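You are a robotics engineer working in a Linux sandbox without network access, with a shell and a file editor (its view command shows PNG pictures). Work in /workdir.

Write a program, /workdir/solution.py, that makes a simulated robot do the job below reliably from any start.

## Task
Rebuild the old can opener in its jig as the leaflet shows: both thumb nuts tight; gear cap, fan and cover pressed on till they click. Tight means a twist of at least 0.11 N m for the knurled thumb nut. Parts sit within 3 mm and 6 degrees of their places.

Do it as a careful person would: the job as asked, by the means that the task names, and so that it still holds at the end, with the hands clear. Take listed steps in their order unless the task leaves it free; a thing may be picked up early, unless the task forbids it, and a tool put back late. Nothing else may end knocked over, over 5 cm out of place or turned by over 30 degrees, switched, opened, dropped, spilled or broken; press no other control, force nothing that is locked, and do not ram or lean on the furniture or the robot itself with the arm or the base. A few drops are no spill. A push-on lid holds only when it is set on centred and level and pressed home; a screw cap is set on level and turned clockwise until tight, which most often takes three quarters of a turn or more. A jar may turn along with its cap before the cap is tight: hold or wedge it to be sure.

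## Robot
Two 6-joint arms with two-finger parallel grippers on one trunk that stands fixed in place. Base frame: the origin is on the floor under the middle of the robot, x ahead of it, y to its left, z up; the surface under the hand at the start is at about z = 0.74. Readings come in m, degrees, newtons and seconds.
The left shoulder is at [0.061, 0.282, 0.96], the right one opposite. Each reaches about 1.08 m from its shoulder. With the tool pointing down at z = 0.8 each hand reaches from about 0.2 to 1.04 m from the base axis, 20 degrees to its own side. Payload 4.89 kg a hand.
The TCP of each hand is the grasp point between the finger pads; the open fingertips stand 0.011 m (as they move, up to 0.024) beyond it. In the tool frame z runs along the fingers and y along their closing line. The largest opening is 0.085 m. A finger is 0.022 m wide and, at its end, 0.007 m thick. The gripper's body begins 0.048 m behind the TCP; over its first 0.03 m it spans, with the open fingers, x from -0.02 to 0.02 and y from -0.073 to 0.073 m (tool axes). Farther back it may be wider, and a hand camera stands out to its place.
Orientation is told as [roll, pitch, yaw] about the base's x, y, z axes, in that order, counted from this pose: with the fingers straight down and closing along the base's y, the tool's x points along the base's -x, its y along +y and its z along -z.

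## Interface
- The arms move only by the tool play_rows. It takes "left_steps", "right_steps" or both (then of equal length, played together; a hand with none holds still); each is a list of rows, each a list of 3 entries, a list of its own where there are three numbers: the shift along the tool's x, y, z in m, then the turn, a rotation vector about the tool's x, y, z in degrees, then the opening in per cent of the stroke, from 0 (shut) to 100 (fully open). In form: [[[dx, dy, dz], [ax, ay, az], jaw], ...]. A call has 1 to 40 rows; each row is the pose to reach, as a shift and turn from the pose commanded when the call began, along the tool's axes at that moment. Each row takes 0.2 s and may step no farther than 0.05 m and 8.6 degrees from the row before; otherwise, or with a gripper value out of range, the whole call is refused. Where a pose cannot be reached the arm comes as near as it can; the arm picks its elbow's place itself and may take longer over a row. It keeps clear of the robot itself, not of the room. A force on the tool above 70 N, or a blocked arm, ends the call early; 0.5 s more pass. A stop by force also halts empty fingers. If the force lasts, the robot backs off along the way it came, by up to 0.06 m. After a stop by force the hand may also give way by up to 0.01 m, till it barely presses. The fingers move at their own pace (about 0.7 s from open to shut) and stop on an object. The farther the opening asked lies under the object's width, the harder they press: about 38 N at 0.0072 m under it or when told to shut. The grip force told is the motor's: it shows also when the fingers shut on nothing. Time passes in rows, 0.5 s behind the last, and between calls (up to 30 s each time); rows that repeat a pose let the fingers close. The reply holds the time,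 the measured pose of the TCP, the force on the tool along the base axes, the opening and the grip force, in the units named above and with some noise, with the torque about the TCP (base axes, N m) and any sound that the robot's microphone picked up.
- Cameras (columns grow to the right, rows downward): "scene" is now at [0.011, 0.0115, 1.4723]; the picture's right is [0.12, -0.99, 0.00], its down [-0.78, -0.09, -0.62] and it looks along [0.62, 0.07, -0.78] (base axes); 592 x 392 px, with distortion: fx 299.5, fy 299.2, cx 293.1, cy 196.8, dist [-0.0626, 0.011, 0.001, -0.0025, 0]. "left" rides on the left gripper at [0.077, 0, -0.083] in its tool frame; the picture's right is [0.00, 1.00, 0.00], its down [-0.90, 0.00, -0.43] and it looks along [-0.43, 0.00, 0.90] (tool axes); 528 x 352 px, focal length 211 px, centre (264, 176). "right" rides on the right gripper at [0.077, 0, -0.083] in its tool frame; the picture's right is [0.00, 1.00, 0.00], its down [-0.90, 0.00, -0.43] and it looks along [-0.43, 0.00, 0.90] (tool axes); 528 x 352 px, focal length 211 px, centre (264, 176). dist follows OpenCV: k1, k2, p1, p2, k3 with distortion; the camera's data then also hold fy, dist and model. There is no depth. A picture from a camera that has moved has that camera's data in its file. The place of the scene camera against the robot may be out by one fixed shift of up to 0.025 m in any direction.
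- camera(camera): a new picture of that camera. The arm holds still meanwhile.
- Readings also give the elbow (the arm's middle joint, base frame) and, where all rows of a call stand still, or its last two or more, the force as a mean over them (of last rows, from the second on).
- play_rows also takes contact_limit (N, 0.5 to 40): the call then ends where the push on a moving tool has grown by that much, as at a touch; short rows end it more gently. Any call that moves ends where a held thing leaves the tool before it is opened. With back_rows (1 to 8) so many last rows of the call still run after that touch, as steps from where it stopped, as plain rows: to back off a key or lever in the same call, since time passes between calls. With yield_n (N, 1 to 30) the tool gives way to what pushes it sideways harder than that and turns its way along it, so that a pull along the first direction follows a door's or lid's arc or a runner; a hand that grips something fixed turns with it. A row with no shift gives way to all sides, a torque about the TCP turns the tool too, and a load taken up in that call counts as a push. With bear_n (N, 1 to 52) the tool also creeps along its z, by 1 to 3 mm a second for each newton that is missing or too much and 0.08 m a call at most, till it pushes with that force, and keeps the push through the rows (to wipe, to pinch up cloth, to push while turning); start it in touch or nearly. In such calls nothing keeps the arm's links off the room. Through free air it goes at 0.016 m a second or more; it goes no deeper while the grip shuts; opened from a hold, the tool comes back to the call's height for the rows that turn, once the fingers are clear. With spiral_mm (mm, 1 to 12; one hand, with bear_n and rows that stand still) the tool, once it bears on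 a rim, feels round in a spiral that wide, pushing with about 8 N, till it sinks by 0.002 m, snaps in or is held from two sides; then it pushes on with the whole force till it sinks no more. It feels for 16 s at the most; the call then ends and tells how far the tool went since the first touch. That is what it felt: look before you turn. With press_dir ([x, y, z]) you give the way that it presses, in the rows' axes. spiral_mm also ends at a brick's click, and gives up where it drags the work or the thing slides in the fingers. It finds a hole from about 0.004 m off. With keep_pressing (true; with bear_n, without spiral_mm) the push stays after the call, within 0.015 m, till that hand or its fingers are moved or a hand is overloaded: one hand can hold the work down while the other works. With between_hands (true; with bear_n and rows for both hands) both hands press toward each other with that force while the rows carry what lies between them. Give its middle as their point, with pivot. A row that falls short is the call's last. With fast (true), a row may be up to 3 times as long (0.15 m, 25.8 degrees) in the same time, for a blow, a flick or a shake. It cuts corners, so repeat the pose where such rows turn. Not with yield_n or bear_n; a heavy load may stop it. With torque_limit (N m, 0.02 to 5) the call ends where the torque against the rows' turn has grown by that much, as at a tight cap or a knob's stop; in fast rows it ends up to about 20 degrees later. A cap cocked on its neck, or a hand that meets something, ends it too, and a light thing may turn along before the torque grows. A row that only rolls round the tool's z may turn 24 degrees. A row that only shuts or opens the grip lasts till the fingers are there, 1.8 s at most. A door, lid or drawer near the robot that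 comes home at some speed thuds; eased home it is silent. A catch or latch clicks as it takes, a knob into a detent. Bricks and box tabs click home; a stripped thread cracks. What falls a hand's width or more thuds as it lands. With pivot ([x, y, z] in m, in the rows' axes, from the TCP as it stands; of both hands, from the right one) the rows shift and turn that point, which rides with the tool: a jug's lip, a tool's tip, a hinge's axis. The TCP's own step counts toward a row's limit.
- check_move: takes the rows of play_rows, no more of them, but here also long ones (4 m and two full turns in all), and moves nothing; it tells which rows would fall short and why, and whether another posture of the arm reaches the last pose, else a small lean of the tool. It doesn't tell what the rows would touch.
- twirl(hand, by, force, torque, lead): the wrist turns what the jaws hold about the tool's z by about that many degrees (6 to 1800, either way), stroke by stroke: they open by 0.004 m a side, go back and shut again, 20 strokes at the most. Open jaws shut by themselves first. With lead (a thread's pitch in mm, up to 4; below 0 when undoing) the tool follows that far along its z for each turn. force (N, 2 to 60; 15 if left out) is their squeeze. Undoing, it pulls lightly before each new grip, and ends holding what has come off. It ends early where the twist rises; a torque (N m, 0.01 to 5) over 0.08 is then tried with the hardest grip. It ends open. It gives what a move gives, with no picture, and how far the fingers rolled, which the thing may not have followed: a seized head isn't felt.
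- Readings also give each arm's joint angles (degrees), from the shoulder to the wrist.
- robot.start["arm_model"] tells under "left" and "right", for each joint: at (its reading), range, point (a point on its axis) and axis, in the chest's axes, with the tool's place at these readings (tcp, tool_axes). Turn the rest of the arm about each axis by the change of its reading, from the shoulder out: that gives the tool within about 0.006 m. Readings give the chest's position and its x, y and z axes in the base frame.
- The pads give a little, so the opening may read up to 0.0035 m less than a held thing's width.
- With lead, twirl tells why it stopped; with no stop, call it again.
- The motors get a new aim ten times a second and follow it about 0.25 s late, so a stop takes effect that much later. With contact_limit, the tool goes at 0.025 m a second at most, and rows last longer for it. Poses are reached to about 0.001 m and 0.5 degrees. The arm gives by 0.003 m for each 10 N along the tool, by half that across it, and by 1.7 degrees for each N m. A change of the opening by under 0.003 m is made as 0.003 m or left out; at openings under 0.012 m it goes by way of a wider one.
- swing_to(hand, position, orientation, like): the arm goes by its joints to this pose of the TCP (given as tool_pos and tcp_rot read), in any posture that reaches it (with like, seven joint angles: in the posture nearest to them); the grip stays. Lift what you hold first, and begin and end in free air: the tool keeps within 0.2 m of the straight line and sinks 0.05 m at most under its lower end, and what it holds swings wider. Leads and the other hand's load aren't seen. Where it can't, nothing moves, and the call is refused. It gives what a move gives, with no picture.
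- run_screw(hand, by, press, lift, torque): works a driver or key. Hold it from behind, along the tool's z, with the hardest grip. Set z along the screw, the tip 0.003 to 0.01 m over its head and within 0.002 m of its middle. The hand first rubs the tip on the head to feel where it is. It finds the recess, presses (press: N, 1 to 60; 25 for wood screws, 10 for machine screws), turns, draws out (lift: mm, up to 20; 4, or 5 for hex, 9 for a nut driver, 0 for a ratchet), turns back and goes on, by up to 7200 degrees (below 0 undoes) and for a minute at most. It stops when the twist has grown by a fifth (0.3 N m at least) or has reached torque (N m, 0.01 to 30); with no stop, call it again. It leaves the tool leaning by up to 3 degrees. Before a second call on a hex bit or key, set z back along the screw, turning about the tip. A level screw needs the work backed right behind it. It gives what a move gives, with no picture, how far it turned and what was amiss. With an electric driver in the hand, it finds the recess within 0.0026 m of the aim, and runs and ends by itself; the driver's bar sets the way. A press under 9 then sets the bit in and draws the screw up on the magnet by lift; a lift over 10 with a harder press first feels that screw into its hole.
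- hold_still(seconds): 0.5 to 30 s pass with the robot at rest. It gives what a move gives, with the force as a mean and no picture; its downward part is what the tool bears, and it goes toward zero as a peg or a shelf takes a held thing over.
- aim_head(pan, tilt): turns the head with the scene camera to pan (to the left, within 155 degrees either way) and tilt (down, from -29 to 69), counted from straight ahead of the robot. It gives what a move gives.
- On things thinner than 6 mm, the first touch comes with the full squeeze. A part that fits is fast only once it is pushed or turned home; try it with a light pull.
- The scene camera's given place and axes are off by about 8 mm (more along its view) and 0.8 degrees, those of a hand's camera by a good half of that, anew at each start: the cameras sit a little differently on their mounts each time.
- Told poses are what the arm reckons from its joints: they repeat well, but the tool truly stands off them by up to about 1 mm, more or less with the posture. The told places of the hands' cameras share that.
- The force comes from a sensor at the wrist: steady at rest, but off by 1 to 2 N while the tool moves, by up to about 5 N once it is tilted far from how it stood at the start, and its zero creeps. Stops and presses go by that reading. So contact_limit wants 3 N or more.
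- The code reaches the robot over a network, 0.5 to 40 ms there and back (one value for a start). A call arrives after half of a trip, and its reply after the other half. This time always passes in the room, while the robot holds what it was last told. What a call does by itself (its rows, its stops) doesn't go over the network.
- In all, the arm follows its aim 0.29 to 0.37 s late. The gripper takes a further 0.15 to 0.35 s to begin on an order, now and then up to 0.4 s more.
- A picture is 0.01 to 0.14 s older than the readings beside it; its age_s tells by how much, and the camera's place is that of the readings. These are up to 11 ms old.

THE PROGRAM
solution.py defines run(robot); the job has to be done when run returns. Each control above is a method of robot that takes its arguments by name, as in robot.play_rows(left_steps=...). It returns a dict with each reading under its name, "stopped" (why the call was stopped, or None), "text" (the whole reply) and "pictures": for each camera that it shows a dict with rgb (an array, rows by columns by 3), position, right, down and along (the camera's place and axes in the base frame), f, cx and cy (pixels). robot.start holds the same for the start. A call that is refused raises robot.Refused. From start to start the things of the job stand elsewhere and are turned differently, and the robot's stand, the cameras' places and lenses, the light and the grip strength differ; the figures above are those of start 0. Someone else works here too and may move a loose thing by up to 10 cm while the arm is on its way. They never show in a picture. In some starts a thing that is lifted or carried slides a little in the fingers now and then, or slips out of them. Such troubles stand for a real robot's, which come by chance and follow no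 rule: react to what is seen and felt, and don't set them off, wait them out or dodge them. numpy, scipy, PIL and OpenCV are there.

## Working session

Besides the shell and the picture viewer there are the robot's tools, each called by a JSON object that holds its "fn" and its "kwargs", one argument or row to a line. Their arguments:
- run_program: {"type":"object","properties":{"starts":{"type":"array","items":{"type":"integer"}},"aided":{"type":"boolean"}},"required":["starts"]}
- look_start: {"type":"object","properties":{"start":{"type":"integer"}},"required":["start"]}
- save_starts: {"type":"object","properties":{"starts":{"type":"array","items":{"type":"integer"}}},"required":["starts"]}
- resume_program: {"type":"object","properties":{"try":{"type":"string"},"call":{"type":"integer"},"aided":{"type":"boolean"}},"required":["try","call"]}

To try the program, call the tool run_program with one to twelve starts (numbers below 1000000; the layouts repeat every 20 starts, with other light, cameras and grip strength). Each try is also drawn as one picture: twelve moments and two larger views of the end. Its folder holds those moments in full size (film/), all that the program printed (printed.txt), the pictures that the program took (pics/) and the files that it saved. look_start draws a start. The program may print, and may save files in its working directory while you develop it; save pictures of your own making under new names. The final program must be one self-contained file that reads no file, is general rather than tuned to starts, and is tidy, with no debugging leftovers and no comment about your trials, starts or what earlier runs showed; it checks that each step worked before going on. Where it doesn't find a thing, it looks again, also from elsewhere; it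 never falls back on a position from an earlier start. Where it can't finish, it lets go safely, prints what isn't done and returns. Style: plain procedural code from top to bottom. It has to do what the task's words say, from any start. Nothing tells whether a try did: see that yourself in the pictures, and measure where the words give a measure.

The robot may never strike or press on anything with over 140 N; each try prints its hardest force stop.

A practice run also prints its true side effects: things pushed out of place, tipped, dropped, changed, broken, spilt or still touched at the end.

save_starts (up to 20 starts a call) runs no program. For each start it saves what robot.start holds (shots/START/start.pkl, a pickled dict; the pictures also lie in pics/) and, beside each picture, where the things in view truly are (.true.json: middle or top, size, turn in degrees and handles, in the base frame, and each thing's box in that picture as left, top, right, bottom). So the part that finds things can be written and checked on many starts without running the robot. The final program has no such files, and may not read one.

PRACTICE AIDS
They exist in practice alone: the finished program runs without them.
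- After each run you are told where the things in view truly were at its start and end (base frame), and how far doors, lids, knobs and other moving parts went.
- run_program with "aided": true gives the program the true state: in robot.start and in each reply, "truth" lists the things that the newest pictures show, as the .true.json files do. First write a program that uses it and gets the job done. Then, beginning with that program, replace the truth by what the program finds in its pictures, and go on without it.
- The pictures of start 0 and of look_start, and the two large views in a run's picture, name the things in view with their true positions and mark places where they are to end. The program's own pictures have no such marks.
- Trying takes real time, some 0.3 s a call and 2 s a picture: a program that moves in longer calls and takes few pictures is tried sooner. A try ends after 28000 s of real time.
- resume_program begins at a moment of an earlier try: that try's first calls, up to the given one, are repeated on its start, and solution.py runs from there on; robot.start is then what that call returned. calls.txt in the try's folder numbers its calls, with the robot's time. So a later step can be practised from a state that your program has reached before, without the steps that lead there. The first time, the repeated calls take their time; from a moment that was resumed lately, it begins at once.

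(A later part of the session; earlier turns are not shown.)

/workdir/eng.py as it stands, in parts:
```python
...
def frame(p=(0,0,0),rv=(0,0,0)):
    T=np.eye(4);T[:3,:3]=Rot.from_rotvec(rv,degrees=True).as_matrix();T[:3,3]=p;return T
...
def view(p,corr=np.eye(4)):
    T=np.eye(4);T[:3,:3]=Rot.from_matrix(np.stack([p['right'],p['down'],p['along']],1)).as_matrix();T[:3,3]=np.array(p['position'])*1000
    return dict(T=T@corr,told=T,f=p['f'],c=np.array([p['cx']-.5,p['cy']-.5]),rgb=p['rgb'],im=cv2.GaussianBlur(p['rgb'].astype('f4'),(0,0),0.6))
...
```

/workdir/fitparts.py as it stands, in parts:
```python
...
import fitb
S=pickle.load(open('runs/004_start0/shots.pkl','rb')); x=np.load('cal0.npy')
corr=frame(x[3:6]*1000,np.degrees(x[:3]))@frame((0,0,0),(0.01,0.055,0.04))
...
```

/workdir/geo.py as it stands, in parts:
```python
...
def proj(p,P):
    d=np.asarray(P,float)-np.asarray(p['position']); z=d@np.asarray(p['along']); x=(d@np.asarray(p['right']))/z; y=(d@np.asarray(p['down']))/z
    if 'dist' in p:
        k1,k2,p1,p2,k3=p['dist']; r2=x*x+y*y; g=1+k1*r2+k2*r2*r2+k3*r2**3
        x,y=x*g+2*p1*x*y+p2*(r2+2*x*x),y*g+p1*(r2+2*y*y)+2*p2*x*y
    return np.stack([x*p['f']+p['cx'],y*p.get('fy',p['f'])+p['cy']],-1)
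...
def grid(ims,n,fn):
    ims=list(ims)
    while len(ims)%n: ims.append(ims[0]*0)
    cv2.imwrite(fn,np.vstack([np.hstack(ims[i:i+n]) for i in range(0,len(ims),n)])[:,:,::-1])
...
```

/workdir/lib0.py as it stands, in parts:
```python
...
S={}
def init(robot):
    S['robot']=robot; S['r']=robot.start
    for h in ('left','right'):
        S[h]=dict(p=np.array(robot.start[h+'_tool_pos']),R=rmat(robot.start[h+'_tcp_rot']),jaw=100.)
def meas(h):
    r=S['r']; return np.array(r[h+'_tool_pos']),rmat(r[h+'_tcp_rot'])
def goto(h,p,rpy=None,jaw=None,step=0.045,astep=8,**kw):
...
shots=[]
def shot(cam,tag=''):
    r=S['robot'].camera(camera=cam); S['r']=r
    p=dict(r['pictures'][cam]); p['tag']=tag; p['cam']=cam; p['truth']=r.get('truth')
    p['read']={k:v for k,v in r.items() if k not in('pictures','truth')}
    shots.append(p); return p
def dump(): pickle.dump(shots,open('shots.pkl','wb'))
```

```bash
cd /workdir; head -40 runs/005_start0/printed.txt | cut -c1-75
```

```text
right t 1.3 err [0.  0.1 0.1] [ 0.1 -0.1  0. ] None F [0.3, 0.1, 0.0] w 0.0
arrive 3.4 [-0.3  0.3 -0.8] [-0.1, 0.1, 0.0] [-0.6, -0.3, -0.3] None
hold 4.4 [-0.1  0.  -0.5] [0.0, 0.0, 0.0] [-0.7, -0.5, -0.1] None
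hold 5.4 [-0.1  0.  -0.5] [0.0, 0.0, 0.0] [-0.6, -0.4, -0.3] None
corr 6.3 [-0.1  0.  -0.5] [0.0, 0.0, 0.0] [-0.7, -0.4, 0.0] None
corr 7.2 [ 0.1 -0.2  0.5] [0.0, 0.0, 0.0] [-0.6, -0.2, -0.1] None
corr 8.2 [ 0.1 -0.2  0.5] [0.0, 0.0, 0.0] [-0.7, -0.7, 0.0] None
corr 9.1 [-0.1 -0.1 -0.4] [0.0, 0.0, 0.0] [-0.5, -0.1, 0.1] None
down 10.2 [ 0.1 -0.   0.1] [0.0, 0.0, 0.0] [0.3, -0.4, 0.1] None
down 11.3 [0.  0.1 0. ] [0.0, 0.0, 0.0] [0.4, -0.1, -0.4] None
down 12.4 [-0.1 -0.1 -0.3] [0.0, 0.0, 0.0] [-0.1, 0.3, -0.1] None
down 13.5 [ 0.  -0.3 -0.3] [0.0, 0.0, 0.0] [-0.3, 0.1, -0.1] None
side 14.4 [-0.1  0.7 -0.4] [0.0, 0.0, 0.0] [-0.4, -0.2, -0.2] None
side 15.3 [-0.1  0.4 -0.4] [0.0, 0.0, 0.0] [-0.4, -0.4, -0.2] None
side 16.2 [-0.1  0.2 -0.4] [0.0, 0.0, 0.0] [-0.2, -0.2, -0.3] None
side 17.1 [-0.1  0.  -0.4] [0.0, 0.0, 0.0] [-0.3, -0.1, -0.2] None
side 18.0 [-0.1  0.2 -0.3] [0.0, 0.0, 0.0] [-0.2, -0.2, -0.3] None
side 18.9 [-0.1  0.4 -0.3] [0.0, 0.0, 0.0] [-0.4, -0.1, -0.3] None
side 19.9 [-0.1  0.6 -0.3] [0.0, 0.0, 0.0] [-0.4, -0.2, -0.3] None
side 20.8 [-0.1  0.8 -0.3] [0.0, 0.0, 0.0] [-0.5, 0.0, -0.1] None
arrive 24.0 [-0.8  0.1 -0.1] [0.1, -0.1, 0.0] [0.1, 0.3, 0.2] None
hold 25.0 [-0.6 -0.1  0. ] [0.0, 0.0, 0.0] [0.3, 0.6, 0.1] None
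hold 26.0 [-0.6 -0.1  0. ] [0.0, 0.0, 0.0] [0.4, 0.5, -0.2] None
corr 26.9 [0.2 0.1 0.3] [0.0, 0.0, 0.0] [0.1, 0.4, 0.1] None
corr 27.9 [0.3 0.1 0.3] [0.0, 0.0, 0.0] [-0.2, 0.5, -0.1] None
corr 28.8 [0.2 0.1 0.3] [0.0, 0.0, 0.0] [-0.3, 0.5, -0.3] None
corr 29.7 [-0.8  0.2 -0.9] [0.0, 0.0, 0.0] [0.0, 0.3, -0.3] None
down 30.8 [-0.8  0.1 -0.4] [0.0, 0.0, 0.0] [-0.2, 0.3, 0.2] None
down 31.9 [-0.9  0.2 -0.1] [0.0, 0.0, 0.0] [0.0, 0.1, -0.7] None
down 33.0 [-0.8  0.3 -0.7] [0.0, 0.0, 0.0] [-0.1, -0.3, -0.2] None
down 34.1 [-0.9  0.2 -0.5] [0.0, 0.0, 0.0] [-0.1, -0.2, 0.1] None
side 35.0 [-0.9  0.  -0.5] [0.0, 0.0, 0.0] [-0.3, 0.1, 0.2] None
side 35.9 [-0.9 -0.2 -0.5] [0.0, 0.0, 0.0] [0.0, -0.1, 0.2] None
side 36.8 [-0.9 -0.4 -0.5] [0.0, 0.0, 0.0] [-0.2, -0.2, 0.1] None
side 37.7 [-0.9 -0.6 -0.5] [0.0, 0.0, 0.0] [-0.2, 0.1, 0.0] None
side 38.6 [-0.9 -0.4 -0.5] [0.0, 0.0, 0.0] [-0.2, 0.1, 0.4] None
side 39.5 [-0.9 -0.2 -0.5] [0.0, 0.0, 0.0] [-0.2, 0.0, 0.0] None
side 40.5 [-0.9  0.  -0.5] [0.0, 0.0, 0.0] [-0.4, 0.1, 0.3] None
side 41.4 [-0.9  0.2 -0.5] [0.0, 0.0, 0.0] [-0.5, 0.0, -0.3] None
arrive 44.6 [-0.4 -0.1 -1.3] [0.0, 0.2, 0.0] [-0.4, 0.5, -0.5] None
```

```bash
cd /workdir; sed -i "s/r=S\['robot'\].camera(camera=cam); S\['r'\]=r/r=S['robot'].camera(camera=cam)/; s/for k,v in r.items() if k not in/for k,v in S['r'].items() if k not in/" lib0.py; cat lib0.py > solution.py; cat >> solution.py <<'E'
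def path(h,pts,jaw=100,**kw):
    c=S[h]
    rows=[[list(map(float,c['R'].T@(np.array(p)-c['p']))),[0,0,0],jaw] for p in pts]
    r=S['robot'].play_rows(**{h+'_steps':rows},**kw); S['r']=r; c['p']=np.array(pts[-1])
    return ((meas(h)[0]-c['p'])*1000).round(1)
def run(robot):
    init(robot)
    h='right'
    goto(h,[0.55,-0.2,1.0],[0,0,0])
    t=np.array([0.61,0.0,0.9]); goto(h,t)
    for ax in range(3):
        e=np.eye(3)[ax]*0.001
        print('ramp',ax,[float((path(h,[t+e*k*0.2])+e*k*200)[ax].round(1)) for k in list(range(1,16))+list(range(14,-1,-1))])
    rng=np.random.default_rng(0)
    for name,w,hold in (('w2',[2,2,2],0),('w4',[4,4,4],0),('w4h',[4,4,4],2),('wneg',[-4,-4,4],2),('w10',[10,10,10],2)):
        out=[]
        for k in range(8):
            q=t+rng.normal(0,0.001,3)
            out.append(path(h,[q+np.array(w)/1000]*2+[q]*(1+hold)))
        print(name,np.array(out).T.tolist())
    for n in (1,4,12):
        out=[]
        for k in range(6):
            q=t+rng.normal(0,0.001,3)
            e0=path(h,[q+0.004]*2+[q]*3)
            e1=path(h,[q-[0,0,0.024*(i+1)/n] for i in range(n)]+[q-[0,0,0.024]]*2)
            out.append(np.r_[e0,e1])
            path(h,[q])
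        print('down',n,np.array(out).T.tolist())
    goto(h,[0.75,-0.15,0.95],(0,-45,0))
    for j in (100,70,45,25,12,0):
        r=goto(h,S[h]['p'],jaw=j); print(j,r['clock'],r[h+'_width'],r[h+'_grip_force']); shot(h,'jaw')
    r=robot.check_move(right_steps=[[[0,0,0.5],[0,0,0],100]]); print(r)
    dump()
E
```

```text
(no output)
```

{"fn": "run_program", "kwargs": {
  "starts": [0]
}}

```text
start 0: the program ran to its end; ended at 244 s after 200 calls; force stops 0; side effects: none; picture: runs/006_start0/film.png
truly, at the start (base frame, m): bronze bush middle [0.531, 0.192, 0.747], turned -29.0 degrees; bronze bush middle [0.734, 0.186, 0.747], turned -144.0 degrees; thick drive shaft middle [0.629, 0.287, 0.766], turned -89.0 degrees; thin idler pin middle [0.63, 0.239, 0.767], turned -89.0 degrees; large drive gear middle [0.51, 0.435, 0.749], turned -142.0 degrees; red idler gear middle [0.764, 0.02, 0.753], turned -6.0 degrees; motor rotor middle [0.501, -0.059, 0.782], turned -151.0 degrees; brass spacer middle [0.355, -0.057, 0.75], turned -99.0 degrees; brass spacer middle [0.723, -0.199, 0.75], turned 170.0 degrees; motor stator middle [0.759, -0.102, 0.755], turned -165.0 degrees; bearing bridge middle [0.683, -0.386, 0.744], turned 166.0 degrees; micro switch block middle [0.534, -0.196, 0.751], turned 165.0 degrees; iron foot weight middle [0.767, 0.091, 0.756], turned -115.0 degrees; gear retaining cap middle [0.489, 0.036, 0.745], turned 119.0 degrees; knurled thumb nut middle [0.768, -0.182, 0.745], turned 112.0 degrees; knurled thumb nut middle [0.585, -0.221, 0.745], turned -119.0 degrees
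truly, at the end (base frame, m): bronze bush middle [0.531, 0.192, 0.747], turned -29.0 degrees; bronze bush middle [0.734, 0.186, 0.747], turned -144.0 degrees; thick drive shaft middle [0.629, 0.287, 0.766], turned -89.0 degrees; thin idler pin middle [0.63, 0.239, 0.767], turned -89.0 degrees; large drive gear middle [0.51, 0.435, 0.749], turned -142.0 degrees; red idler gear middle [0.764, 0.02, 0.753], turned -6.0 degrees; motor rotor middle [0.501, -0.059, 0.782], turned -151.0 degrees; brass spacer middle [0.355, -0.057, 0.75], turned -99.0 degrees; brass spacer middle [0.723, -0.199, 0.75], turned 170.0 degrees; motor stator middle [0.759, -0.102, 0.755], turned -165.0 degrees; bearing bridge middle [0.683, -0.386, 0.744], turned 166.0 degrees; micro switch block middle [0.534, -0.196, 0.751], turned 165.0 degrees; iron foot weight middle [0.767, 0.091, 0.756], turned -115.0 degrees; gear retaining cap middle [0.489, 0.036, 0.745], turned 119.0 degrees; knurled thumb nut middle [0.768, -0.182, 0.745], turned 112.0 degrees; knurled thumb nut middle [0.585, -0.221, 0.745], turned -119.0 degrees
, 2.5, 2.4, 2.4, 1.2, 1.2, 1.2, 1.2, 1.2, 0.4, 0.4, 0.4]
w2 [[-0.0, 0.1, -0.2, -0.1, 0.1, -0.2, -0.2, 0.1], [0.3, 0.6, 0.3, 0.4, -0.2, 0.1, 0.8, 0.4], [-0.1, 0.1, 0.4, 0.1, 0.0, 0.0, -0.1, -0.4]]
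w4 [[-0.0, 0.1, 0.0, -0.5, -0.4, -0.4, -0.5, 0.0], [0.4, 0.7, 0.0, 0.5, 0.2, 0.5, 0.2, 0.3], [-0.2, 0.2, -0.3, -0.2, -0.2, 0.4, -0.6, -0.1]]
w4h [[-0.2, 0.2, 0.2, -0.5, 0.4, 0.3, -0.2, -0.2], [0.3, 0.7, 0.3, -0.0, 0.4, 0.1, 0.2, 0.1], [0.6, -0.1, 0.1, 0.2, -0.0, -0.0, 0.2, 0.4]]
wneg [[-0.2, 0.1, -0.0, -0.4, -0.2, -0.3, -0.0, -0.1], [0.5, 0.1, 0.1, 0.3, 0.1, 0.2, 0.6, -0.0], [0.2, -0.1, 0.0, 0.3, 0.0, 0.3, -0.2, 0.1]]
w10 [[-0.2, 0.4, -0.4, -0.2, -0.1, -0.3, 0.3, -0.1], [0.3, 0.7, 0.6, 0.3, 0.1, 0.6, 0.2, 0.8], [-0.1, 0.4, -0.1, 0.5, -0.0, 0.1, -0.0, -0.1]]
down 1 [[-0.3, 0.1, 0.1, -0.2, -0.4, -0.1], [0.2, -0.2, 0.4, 0.3, 0.2, 0.1], [0.1, 0.1, 0.1, 0.1, -0.4, 0.1], [0.0, 0.5, 0.4, 0.0, 0.1, -0.1], [0.3, 0.1, 0.4, 0.2, 0.2, 0.1], [-0.1, -0.0, -0.1, 0.0, 0.0, 0.2]]
down 4 [[0.2, 0.5, 0.2, 0.3, 0.5, 0.4], [0.5, 0.3, 0.7, 0.4, 0.3, 0.3], [0.5, -0.2, -0.1, 0.1, 0.0, 0.1], [0.3, 0.1, -0.3, 0.5, -0.0, -0.1], [0.3, 0.0, 0.1, 0.3, 0.2, 0.2], [0.5, 0.0, 0.1, -0.2, 0.0, -0.0]]
down 12 [[0.3, 0.4, 0.1, 0.0, 0.4, 0.1], [0.5, 0.5, 0.2, 0.3, 0.4, 0.6], [0.4, 0.3, 0.2, -0.2, -0.1, 0.2], [-0.3, -0.1, 0.2, 0.3, 0.4, 0.3], [0.5, 0.5, 0.3, 0.3, 0.4, 0.3], [0.5, -0.0, -0.2, 0.1, 0.0, -0.6]]
right t 236.4 err [-0.4  0.2 -0.1] [-0.07  0.1  -0.07] None F [0.4, 0.8, 0.1] w 0.0853
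right t 237.3 err [-0.3  0.5 -0.1] [-0.07  0.   -0.07] None F [0.4, 0.8, 0.2] w 0.0853
100 237.3 0.0853 0.0
right t 238.8 err [-0.3  0.5 -0.1] [-0.07  0.1  -0.07] None F [0.4, 0.9, 0.1] w 0.0592
70 238.8 0.0592 0.0
right t 240.2 err [-0.3  0.5 -0.1] [-0.07  0.1  -0.07] None F [0.4, 0.7, -0.1] w 0.0384
45 240.2 0.0384 0.1
right t 241.3 err [-0.3  0.5 -0.1] [-0.07  0.1  -0.07] None F [0.1, 0.8, 0.0] w 0.0212
25 241.3 0.0212 0.1
right t 242.6 err [-0.3  0.5 -0.1] [-0.07  0.1  -0.07] None F [0.5, 0.9, 0.0] w 0.0101
12 242.6 0.0101 0.1
right t 244.0 err [-0.3  0.5 -0.1] [-0.07  0.1  -0.07] None F [0.4, 0.7, 0.2] w 0.0
0 244.0 0.0 28.6
{'stopped': None, 'text': 'right hand would fall short: row 1 (row 1: joint 3 at its end (1 is at the shoulder); short by 0.065 m and 0.0 degrees; no clear posture reaches the last pose from here)', 'right hand would fall short': 'row 1 (row 1: joint 3 at its end (1 is at the shoulder); short by 0.065 m and 0.0 degrees; no clear posture reaches the last pose from here)', 'pictures': {}}
```

```bash
cd /workdir; grep ramp runs/006_start0/printed.txt; python3 - <<'E'
from geo import *
S=pickle.load(open('runs/006_start0/shots.pkl','rb'))
g=lambda p:(255*(p['rgb']/255.)**.55).astype('u1')
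grid([g(p) for p in S],3,'v/b.png')
E
```

```text
ramp 0 [0.2, 0.2, 0.2, 0.2, 1.2, 1.2, 1.2, 1.2, 1.2, 2.0, 2.0, 2.0, 2.0, 2.0, 3.2, 3.2, 3.2, 2.2, 2.3, 2.3, 2.3, 2.3, 1.3, 1.3, 1.3, 1.3, 1.3, 0.1, 0.1, 0.1]
ramp 1 [0.2, 0.2, 1.2, 1.2, 1.2, 1.2, 1.2, 2.1, 1.9, 1.9, 2.6, 2.3, 2.3, 2.3, 3.4, 3.4, 3.4, 2.4, 2.4, 2.4, 2.4, 2.4, 1.3, 1.3, 1.3, 1.3, 1.3, 0.4, 0.4, 0.4]
ramp 2 [0.0, 0.0, 1.1, 1.1, 1.1, 1.1, 1.1, 2.0, 2.0, 2.0, 2.0, 2.0, 3.1, 3.1, 3.1, 3.1, 3.1, 3.1, 2.1, 2.5, 2.4, 2.4, 1.2, 1.2, 1.2, 1.2, 1.2, 0.4, 0.4, 0.4]
```

View /workdir/v/b.png

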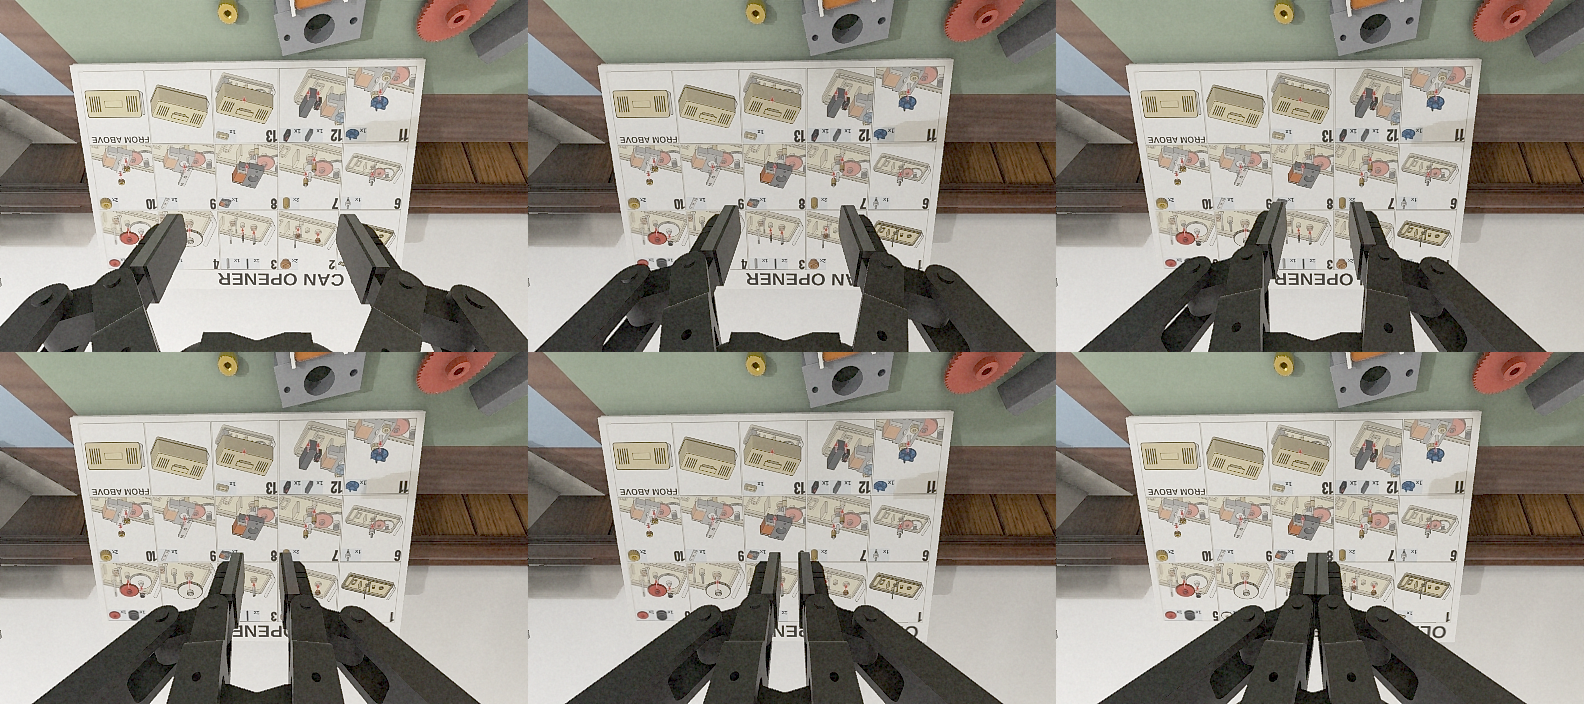

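```bash
cd /workdir
python3 - <<'E'
from geo import *
S=pickle.load(open('runs/004_start0/shots.pkl','rb'))
ims=[]
for i in (13,21,22,23,24,25,28,35,36,40):
    p=S[i]
    X,Y=np.meshgrid(np.arange(0.54,0.44,-0.0006),np.arange(0.16,0.0,-0.0006),indexing='ij')
    uv=proj(p,np.stack([X,Y,0*X+0.748],-1)).astype('f4')
    im=cv2.remap(p['rgb'],uv[...,0],uv[...,1],cv2.INTER_LINEAR)
    cv2.putText(im,f"{i} t={p['read'].get('clock')}",(5,15),0,.5,(255,255,0),1); ims.append(im)
grid(ims,5,'v/b.png')
E
```

```text
(no output)
```

View /workdir/v/b.png

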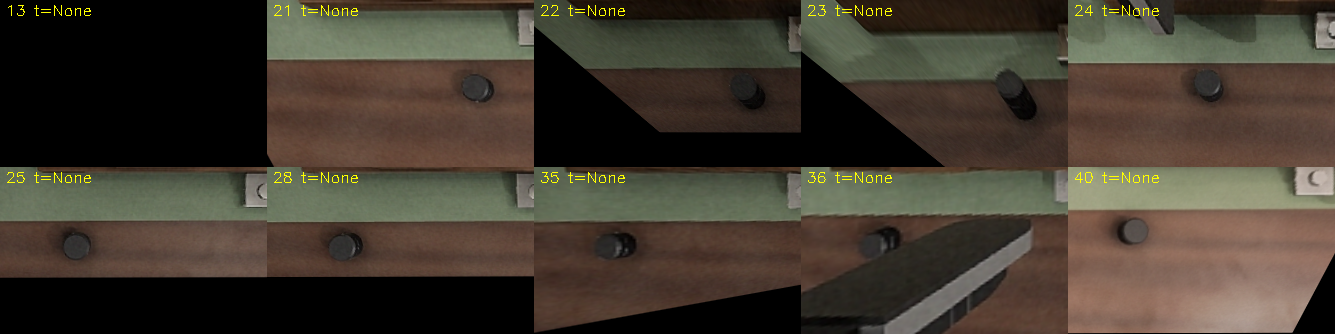

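```bash
cd /workdir; mkdir -p src
cat > src/10_head.py <<'E'
"""Rebuilds the old can opener in its jig, in the order of the leaflet.

Lengths are in millimetres and angles in degrees. A pose is a 4 x 4 matrix. Every part is described as a few
upright cylinders and boxes; these shapes serve to find it in the pictures, to measure it and to keep clear of it.
"""
import math

import cv2
import numpy as np
from scipy.optimize import least_squares
from scipy.spatial.transform import Rotation

TABLE = 740.0
DOWN = np.diag([-1.0, 1.0, -1.0, 1.0])
STROKE = 85.0


E
cat > src/20_shapes.py <<'E'
# ---------------------------------------------------------------- shapes

def cyl(r, z0, z1, colour, x=0.0, y=0.0, bore=0.0):
    return dict(round=True, x=x, y=y, a=r, b=r, z0=z0, z1=z1, hole=bore, colour=colour)


def box(a, b, z0, z1, colour, x=0.0, y=0.0, wall=0.0):
    """A box of half sizes a and b; with a wall it is an open frame."""
    return dict(round=False, x=x, y=y, a=a, b=b, z0=z0, z1=z1, hole=wall, colour=colour)


HOUSING = [
    cyl(10.75, 17, 24, "cream", y=72, bore=6.33), cyl(10.75, 17, 24, "cream", bore=6.33),
    cyl(6.8, 17, 31.6, "cream", y=33, bore=3.27),
    cyl(6.5, 17, 34.7, "cream", x=30), cyl(6.5, 17, 34.7, "cream", x=-30),
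    cyl(2.4, 34.7, 95.7, "steel", x=30), cyl(2.4, 34.7, 95.7, "steel", x=-30),
    box(15.9, 2.85, 17, 54.7, "cream", y=-39),
    box(17.6, 8.6, 17, 24.5, "cream", y=-70, wall=2.85), box(41.6, 13.55, 17, 26.6, "cream", y=-96.8, wall=2.8),
    box(52, 113.6, 30, 36.8, "cream", wall=2.3)]


E
cat > src/30_geom.py <<'E'
# ---------------------------------------------------------------- geometry

def pose(x=0.0, y=0.0, z=0.0, yaw=0.0):
    return shifted([x, y, z], [0, 0, yaw])


def shifted(shift, turn=(0, 0, 0)):
    T = np.eye(4)
    T[:3, :3] = Rotation.from_rotvec(turn, degrees=True).as_matrix()
    T[:3, 3] = shift
    return T


def inv(T):
    return np.linalg.inv(T)


def apply(T, points):
    return np.asarray(points, float) @ T[:3, :3].T + T[:3, 3]


def yaw_of(T):
    return math.degrees(math.atan2(-T[0, 1], T[1, 1]))


def turn_of(T):
    return Rotation.from_matrix(T[:3, :3]).as_rotvec(degrees=True)


def wrap(angle, period=360.0):
    return (angle + period / 2) % period - period / 2


def tip_depth(width):
    """How far the fingertips stand beyond the TCP; they swing on an arc as they shut."""
    return math.sqrt(57.5 ** 2 - (width / 2 - 5.65) ** 2) - 33.0


def spread(half, step):
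    n = int(np.clip(2 * half / step, 2, 30))
    return ((np.arange(n) + 0.5) / n * 2 - 1) * half


def edge_points(model, eye, step=2.0):
    """Points on the edges of a model as seen from eye, and the edges' directions there."""
    points, ways = [], []

    def add(x, y, z, way):
        p = np.stack(np.broadcast_arrays(x + s["x"], y + s["y"], z), -1)
        points.append(p)
        ways.append(np.broadcast_to(way, p.shape))

    for s in model:
        solid = s["z1"] > s["z0"]
        z = (s["z0"] + s["z1"]) / 2 + spread((s["z1"] - s["z0"]) / 2, step)
        rims = [(0.0, s["z1"])] + [(0.0, s["z0"])] * solid
        if s["round"]:
            for inset, height in rims + [(s["a"] - s["hole"], s["z1"])] * (s["hole"] > 0):
                r = s["a"] - inset
                t = np.linspace(0, 2 * np.pi, 4 * int(np.clip(1.6 * r / step, 4, 15)), endpoint=False)
                add(r * np.cos(t), r * np.sin(t), height, np.c_[-np.sin(t), np.cos(t), 0 * t])
            dx, dy = eye[0] - s["x"], eye[1] - s["y"]
            for side in (-1, 1) * solid:
                t = math.atan2(dy, dx) + side * math.acos(s["a"] / max(s["a"], math.hypot(dx, dy)))
                add(s["a"] * math.cos(t), s["a"] * math.sin(t), z, [0, 0, 1.0])
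        else:
            for inset, height in rims + [(s["hole"], s["z1"])] * (s["hole"] > 0):
                a, b = s["a"] - inset, s["b"] - inset
                for side in (-1, 1):
                    add(spread(0.92 * a, step), side * b, height, [1.0, 0, 0])
                    add(side * a, spread(0.92 * b, step), height, [0, 1.0, 0])
            for i, j in [(-1, -1), (-1, 1), (1, -1), (1, 1)] * solid:
                add(i * s["a"], j * s["b"], z, [0, 0, 1.0])
    return np.vstack(points), np.vstack(ways)


def hidden(model, points, eye, skin=0.12):
    """Which of the points the model hides from eye."""
    d = eye - points
    d[abs(d) < 1e-9] = 1e-9
    out = np.zeros(len(points), bool)
    for s in model:
        if s["z1"] <= s["z0"]:
            continue
        q = points - [s["x"], s["y"], (s["z0"] + s["z1"]) / 2]
        half = np.array([s["a"], s["b"], (s["z1"] - s["z0"]) / 2]) - skin
        enter, leave = np.sort([(-half - q) / d, (half - q) / d], 0)
        t0, t1 = np.maximum(enter.max(1), 0), np.minimum(leave.min(1), 1)
        if s["round"]:
            a, b = (d[:, :2] ** 2).sum(1), (d[:, :2] * q[:, :2]).sum(1)
            root = np.sqrt(np.maximum(b * b - a * ((q[:, :2] ** 2).sum(1) - half[0] ** 2), 0))
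            t0, t1 = np.maximum(t0, (-b - root) / a), np.minimum(t1, (-b + root) / a)
        hit = t1 > t0
        if s["hole"] and not s["round"]:
            inner = half[:2] - s["hole"] + 2 * skin
            hit &= ~np.all([(abs(q + d * t[:, None])[:, :2] < inner).all(1) for t in (t0, t1)], 0)
        out |= hit
    return out


E
cat > src/40_arm.py <<'E'
# ---------------------------------------------------------------- arm

def note(hand, reply):
    """Keeps the readings of a reply."""
    name = hand["name"]
    T = np.eye(4)
    T[:3, :3] = Rotation.from_euler("xyz", reply[name + "_tcp_rot"], degrees=True).as_matrix()
    T[:3, 3] = np.array(reply[name + "_tool_pos"]) * 1000
    hand.update(pose=T @ DOWN, width=reply[name + "_width"] * 1000, force=np.array(reply[name + "_ft_force"]),
                squeeze=reply[name + "_grip_force"], stopped=reply["stopped"], text=reply["text"])


def new_hand(robot, name):
    hand = dict(robot=robot, name=name, side=1 if name == "left" else -1, jaw=STROKE, camera_fix=np.eye(4))
    note(hand, robot.start)
    return hand


def play(hand, rows, **options):
    """Plays poses that are given in the tool's present frame."""
    steps = [[(T[:3, 3] / 1000).tolist(), turn_of(T).tolist(), hand["jaw"] / STROKE * 100] for T in rows]
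    note(hand, hand["robot"].play_rows(**{hand["name"] + "_steps": steps}, **options))


def line(A, B, step, turn_step=8.0):
    """Even steps from pose A to pose B."""
    turn = turn_of(inv(A) @ B)
    n = max(1, math.ceil(np.linalg.norm(B[:3, 3] - A[:3, 3]) / step), math.ceil(np.linalg.norm(turn) / turn_step))
    rows = [A @ shifted([0, 0, 0], turn * k / n) for k in range(1, n + 1)]
    for k, T in enumerate(rows, 1):
        T[:3, 3] += (B[:3, 3] - A[:3, 3]) * k / n
    return rows


def go(hand, *targets, step=40.0, rest=2, **options):
    """Goes straight through the target poses and rests at the last; False if something stopped the arm."""
    rows = [hand["pose"]]
    for target in targets:
        rows += line(rows[-1], target, step)
    rows = rows[1:] + [rows[-1]] * rest
    start = hand["pose"]
    for k in range(0, len(rows), 40):
        play(hand, [inv(start) @ T for T in rows[k:k + 40]], **options)
        if hand["stopped"]:
            return False
        start = rows[min(k + 39, len(rows) - 1)]
    return True


def set_jaw(hand, width):
    hand["jaw"] = float(np.clip(width, 0, STROKE))
    play(hand, [np.eye(4)] * 2)


def tool(x, y, z, yaw=0.0):
    return pose(x, y, z, yaw) @ DOWN


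E
cat > src/50_eye.py <<'E'
# ---------------------------------------------------------------- pictures

def make_view(picture, fix=np.eye(4), tool_pose=None, width=STROKE):
    told = np.eye(4)
    told[:3, :3] = Rotation.from_matrix(np.stack([picture[k] for k in ("right", "down", "along")], 1)).as_matrix()
    told[:3, 3] = np.array(picture["position"]) * 1000
    return dict(told=told, T=told @ fix, tool=tool_pose, width=width, rgb=picture["rgb"],
                f=np.array([picture["f"], picture.get("fy", picture["f"])]), dist=picture.get("dist"),
                centre=np.array([picture["cx"], picture["cy"]]) - 0.5,
                image=cv2.GaussianBlur(picture["rgb"].astype(np.float32), (0, 0), 0.6))


def look(hand):
    picture = hand["robot"].camera(camera=hand["name"])["pictures"][hand["name"]]
    return make_view(picture, hand["camera_fix"], hand["pose"], hand["width"])


def pixels(view, points):
    """Where points of the base frame lie in a picture."""
    p = apply(inv(view["T"]), points)
    q = p[..., :2] / np.maximum(p[..., 2:], 1.0)
    if view["dist"] is not None:
        k1, k2, p1, p2, _ = view["dist"]
        r2 = (q ** 2).sum(-1, keepdims=True)
        q = q * (1 + k1 * r2 + k2 * r2 ** 2 + 2 * (q @ [p2, p1])[..., None]) + r2 * [p2, p1]
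    return q * view["f"] + view["centre"]


def in_sight(view, points, margin=1.0):
    """Which points lie inside the picture and are not behind the gripper."""
    uv = pixels(view, points)
    seen = (uv > 2).all(-1) & (uv < np.array(view["rgb"].shape[1::-1]) - 3).all(-1)
    if view["tool"] is not None and margin is not None:
        p = apply(inv(view["tool"]), points)
        eye = apply(inv(view["tool"]), view["T"][:3, 3])
        for x in (11 + margin, -11 - margin):
            t = np.minimum((eye[0] - x) / np.maximum(eye[0] - p[..., 0], 1e-6), 1.0)
            q = eye + (p - eye) * t[..., None]
            beside = (abs(q[..., 1]) > view["width"] / 2 - margin) & (q[..., 2] < tip_depth(view["width"]) + margin)
            seen &= ~((q[..., 0] < 11.01 + margin) & (beside | (q[..., 2] < -42)))
    return seen


def sample(image, uv):
    flat = uv.reshape(-1, 2).astype(np.float32)
    grid = np.resize(flat, (len(flat) // 1000 + 1, 1000, 2)) if len(flat) else np.zeros((1, 1000, 2), np.float32)
    out = cv2.remap(image, grid[..., 0], grid[..., 1], cv2.INTER_CUBIC, borderMode=cv2.BORDER_REPLICATE)
    return out.reshape(-1, *image.shape[2:])[:len(flat)].reshape(*uv.shape[:-1], *image.shape[2:])


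def visible_edges(view, model, T, step=2.0, margin=1.0):
    """The model's edge points in sight, with their pixels and the edges' normals in the picture."""
    eye = apply(inv(T), view["T"][:3, 3])
    points, ways = edge_points(model, eye, step)
    world = apply(T, points)
    uv = pixels(view, world)
    along = pixels(view, apply(T, points + 0.1 * ways)) - uv
    length = np.linalg.norm(along, axis=1)
    keep = in_sight(view, world, margin) & ~hidden(model, points, eye)
    keep &= length * np.linalg.norm(eye - points, axis=1) > 0.02 * view["f"][0]
    return points[keep], uv[keep], along[keep, ::-1] * [-1, 1] / length[keep, None]


def match_edges(view, model, T, reach, step=2.0, margin=1.0):
    """For each edge point, the picture's edge within reach pixels across it, and a weight for its contrast."""
    points, uv, normal = visible_edges(view, model, T, step, margin)
    s = np.arange(-reach - 1, reach + 1.01, 0.25)
    across = uv[:, None] + normal[:, None] * s[:, None]
    profile = sum(sample(view["image"], across + k * normal[:, None, ::-1] * [1, -1]) for k in (-1, 0, 1)) / 3
    slope, s = np.linalg.norm(profile[:, 4:] - profile[:, :-4], axis=2), s[3:-3]
    left, middle, right = slope[:, :-2], slope[:, 1:-1], slope[:, 2:]
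    merit = np.sqrt(middle) * (middle >= left) * (middle > right) * np.exp(-0.5 * (s / (0.6 * reach)) ** 2)
    best = np.arange(len(uv)), merit.argmax(1)
    a, b, c = left[best], middle[best], right[best]
    offset = s[best[1]] + 0.25 * np.clip((a - c) / (2 * (a - 2 * b + c) - 1e-9), -0.5, 0.5)
    return points, uv + normal * offset[:, None], normal, np.clip((b - 5) / 25, 0, 1) * (merit[best] > 0)


def misfit(view, T, matches):
    points, found, normal, _ = matches
    return ((pixels(view, apply(T, points)) - found) * normal).sum(1)


def fit(views, model, T, free, reaches=(3, 2, 1.5, 1.2), step=2.0):
    """Moves pose T till the model's edges lie on those of the pictures.

    free tells by how much each of the shifts and turns along T's own axes may be off; 0 holds it fixed.
    """
    free = np.array(free, float)
    axes = np.diag(free)[free > 0]
    x = np.zeros(len(axes))

    def at(x):
        return T @ shifted(*np.split(x @ axes, 2))

    for reach in reaches:
        matches = [match_edges(view, model, at(x), reach, step) for view in views]
        contrast = np.concatenate([m[3] for m in matches])

        def errors(x):
            return np.concatenate([misfit(view, at(x), m) for view, m in zip(views, matches)])

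        for _ in range(3):
            r = errors(x)
            J = np.stack([errors(x + 1e-3 * e) - r for e in np.eye(len(x))], 1) * 1e3
            w = contrast / (1 + (r / (0.35 * reach)) ** 2)
            x = x - np.linalg.solve(J.T @ (J * w[:, None]) + np.eye(len(x)), J.T @ (w * r) + x)
    return at(x)


def seek(view, model, T, span, pitch, yaws=(0,), step=3.0):
    """The pose within span of T, on T's level, at which the model's edges meet the most contrast."""
    image = cv2.GaussianBlur(np.sqrt(view["image"]), (0, 0), 0.8)
    gx, gy = (cv2.Sobel(image, cv2.CV_32F, k, 1 - k, scale=0.125) for k in (1, 0))
    tensor = np.stack([(gx * gx).sum(2), 2 * (gx * gy).sum(2), (gy * gy).sum(2)], -1)
    tensor /= tensor[..., :1] + tensor[..., 2:] + 0.04
    line_of_shifts = np.arange(-span, span + 0.01, pitch)
    shifts = np.stack(np.meshgrid(line_of_shifts, line_of_shifts, [0.0]), -1).reshape(-1, 3)
    best_score, best = -1.0, T
    for yaw in yaws:
        turned = T @ pose(yaw=yaw)
        points, _, n = visible_edges(view, model, turned, step)
        if len(points) < 8:
            continue
        uv = np.rint(pixels(view, apply(turned, points) + shifts[:, None])).astype(int)
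        met = tensor[np.clip(uv[..., 1], 0, tensor.shape[0] - 1), np.clip(uv[..., 0], 0, tensor.shape[1] - 1)]
        scores = np.einsum("spk,pk->s", met, np.c_[n[:, 0] ** 2 - 0.3, n.prod(1), n[:, 1] ** 2 - 0.3]) / len(points)
        if scores.max() > best_score:
            best_score, best = scores.max(), shifted(shifts[scores.argmax()]) @ turned
    return best, best_score / 0.7


E
cat > mk.py <<'E'
import glob,sys
src=''.join(open(f).read() for f in sorted(glob.glob('src/*.py')))
open('core.py','w').write(src)
open('solution.py','w').write(src.rstrip('\n')+'\n'+''.join('\n\n'+open(f).read() for f in sys.argv[1:]))
E
mkdir -p dev; cat > dev/collect.py <<'E'
import pickle
LOG=[]
def snap(hand,tag):
    r=hand['robot'].camera(camera=hand['name']); p=r['pictures'][hand['name']]
    LOG.append(dict(pic=p,tag=tag,hand=hand['name'],tool=hand['pose'],width=hand['width'],truth=r.get('truth')))
    return make_view(p,hand['camera_fix'],hand['pose'],hand['width'])
def guess_housing(view):
    x,y=np.meshgrid(np.arange(450,900,4.),np.arange(-300,400,4.),indexing='ij')
    top=sample(view['image'],pixels(view,np.stack([x,y,0*x+TABLE+30],-1)))
    cream=top[...,0]+top[...,1]-1.3*top[...,2]
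    k=np.full((35,67),-1.,np.float32); k[4:-4,5:-5]=1; k[k>0]/=(k>0).sum(); k[k<0]/=(k<0).sum()
    sc=cv2.filter2D(cream,-1,k)*(x<800)*(y<250)
    i=np.unravel_index(sc.argmax(),sc.shape); return pose(x[i],y[i],TABLE)
def run(robot):
    L,R=new_hand(robot,'left'),new_hand(robot,'right')
    H=guess_housing(make_view(robot.start['pictures']['scene'])); print(H[:3,3])
    for hand,other in ((R,L),(L,R)):
        x,y=H[:2,3]
        go(other,tool(480,y+330*other['side'],TABLE+280))
        go(hand,tool(x+20,y,TABLE+170)); v=snap(hand,'cal')
        H,s=seek(v,HOUSING,H,50,2,(-4,-2,0,2,4),6); H=fit([v],HOUSING,H,(9,9,0,0,0,3)); print(H[:3,3],yaw_of(H),s)
        x,y=H[:2,3]
        for dx,dy,z,yaw in ((35,0,125,0),(25,35,135,60),(25,-35,135,-60)):
            go(hand,tool(x+dx,y+dy,TABLE+z,yaw)); snap(hand,'cal')
        go(hand,tool(x,y,TABLE+200))
        for dx,dy in ((120,100),(120,300),(-40,300),(-40,100),(-200,100),(-200,300)):
            go(hand,tool(x+dx,y+dy*hand['side'],TABLE+200)); snap(hand,'survey')
    pickle.dump(LOG,open('log.pkl','wb'))
E
python3 mk.py dev/collect.py; python3 - <<'E'
from solution import *
import pickle
for s in range(20):
    st=pickle.load(open(f'shots/{s}/start.pkl','rb'))
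    H=guess_housing(make_view(st['pictures']['scene']))
    v=make_view(st['pictures']['right'],tool_pose=tool(*np.array(st['right_tool_pos'])*1000))
    H2,sc=seek(v,HOUSING,H,50,2,(-4,-2,0,2,4),6); H2=fit([v],HOUSING,H2,(9,9,0,0,0,3))
    print(s,H[:2,3],H2[:2,3].round(),round(yaw_of(H2),1),round(sc,2),end=' | ')
E
```

```text
0 [578.  32.] [610.   1.] 0.2 0.73 | 1 [598.  92.] [604. 107.] 0.1 0.61 | 2 [678. 104.] [658.  95.] 0.0 0.59 | 3 [670. 104.] [664.  99.] 0.0 0.73 | 4 [650.  -8.] [652.  -2.] 0.7 0.65 | 5 [690.  56.] [709.  43.] 0.3 0.65 | 6 [714.  96.] [702.  98.] 0.3 0.56 | 7 [722.  12.] [760.   1.] -0.3 0.66 | 8 [658. -16.] [661.  10.] -0.7 0.63 | 9 [650. 108.] [657. 106.] 0.1 0.53 | 10 [638. -28.] [662.  -7.] -2.4 0.61 | 11 [614.  72.] [611.  50.] -0.3 0.59 | 12 [626. 104.] [655.  98.] 0.4 0.58 | 13 [574.  48.] [612.  49.] -1.6 0.61 | 14 [654.  52.] [661.  34.] -0.8 0.6 | 15 [646.  20.] [667.   3.] -0.2 0.63 | 16 [590.  80.] [606.  65.] -0.3 0.63 | 17 [602. -12.] [609.   4.] 0.1 0.67 | 18 [650.  44.] [658.  42.] 0.2 0.64 | 19 [642. -28.] [662.  -2.] 0.4 0.59 | 
```

```bash
cd /workdir; sed -i 's/seek(v,HOUSING,H,50,2/seek(v,HOUSING,H,64,2/' dev/collect.py; python3 mk.py dev/collect.py
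```

```text
(no output)
```

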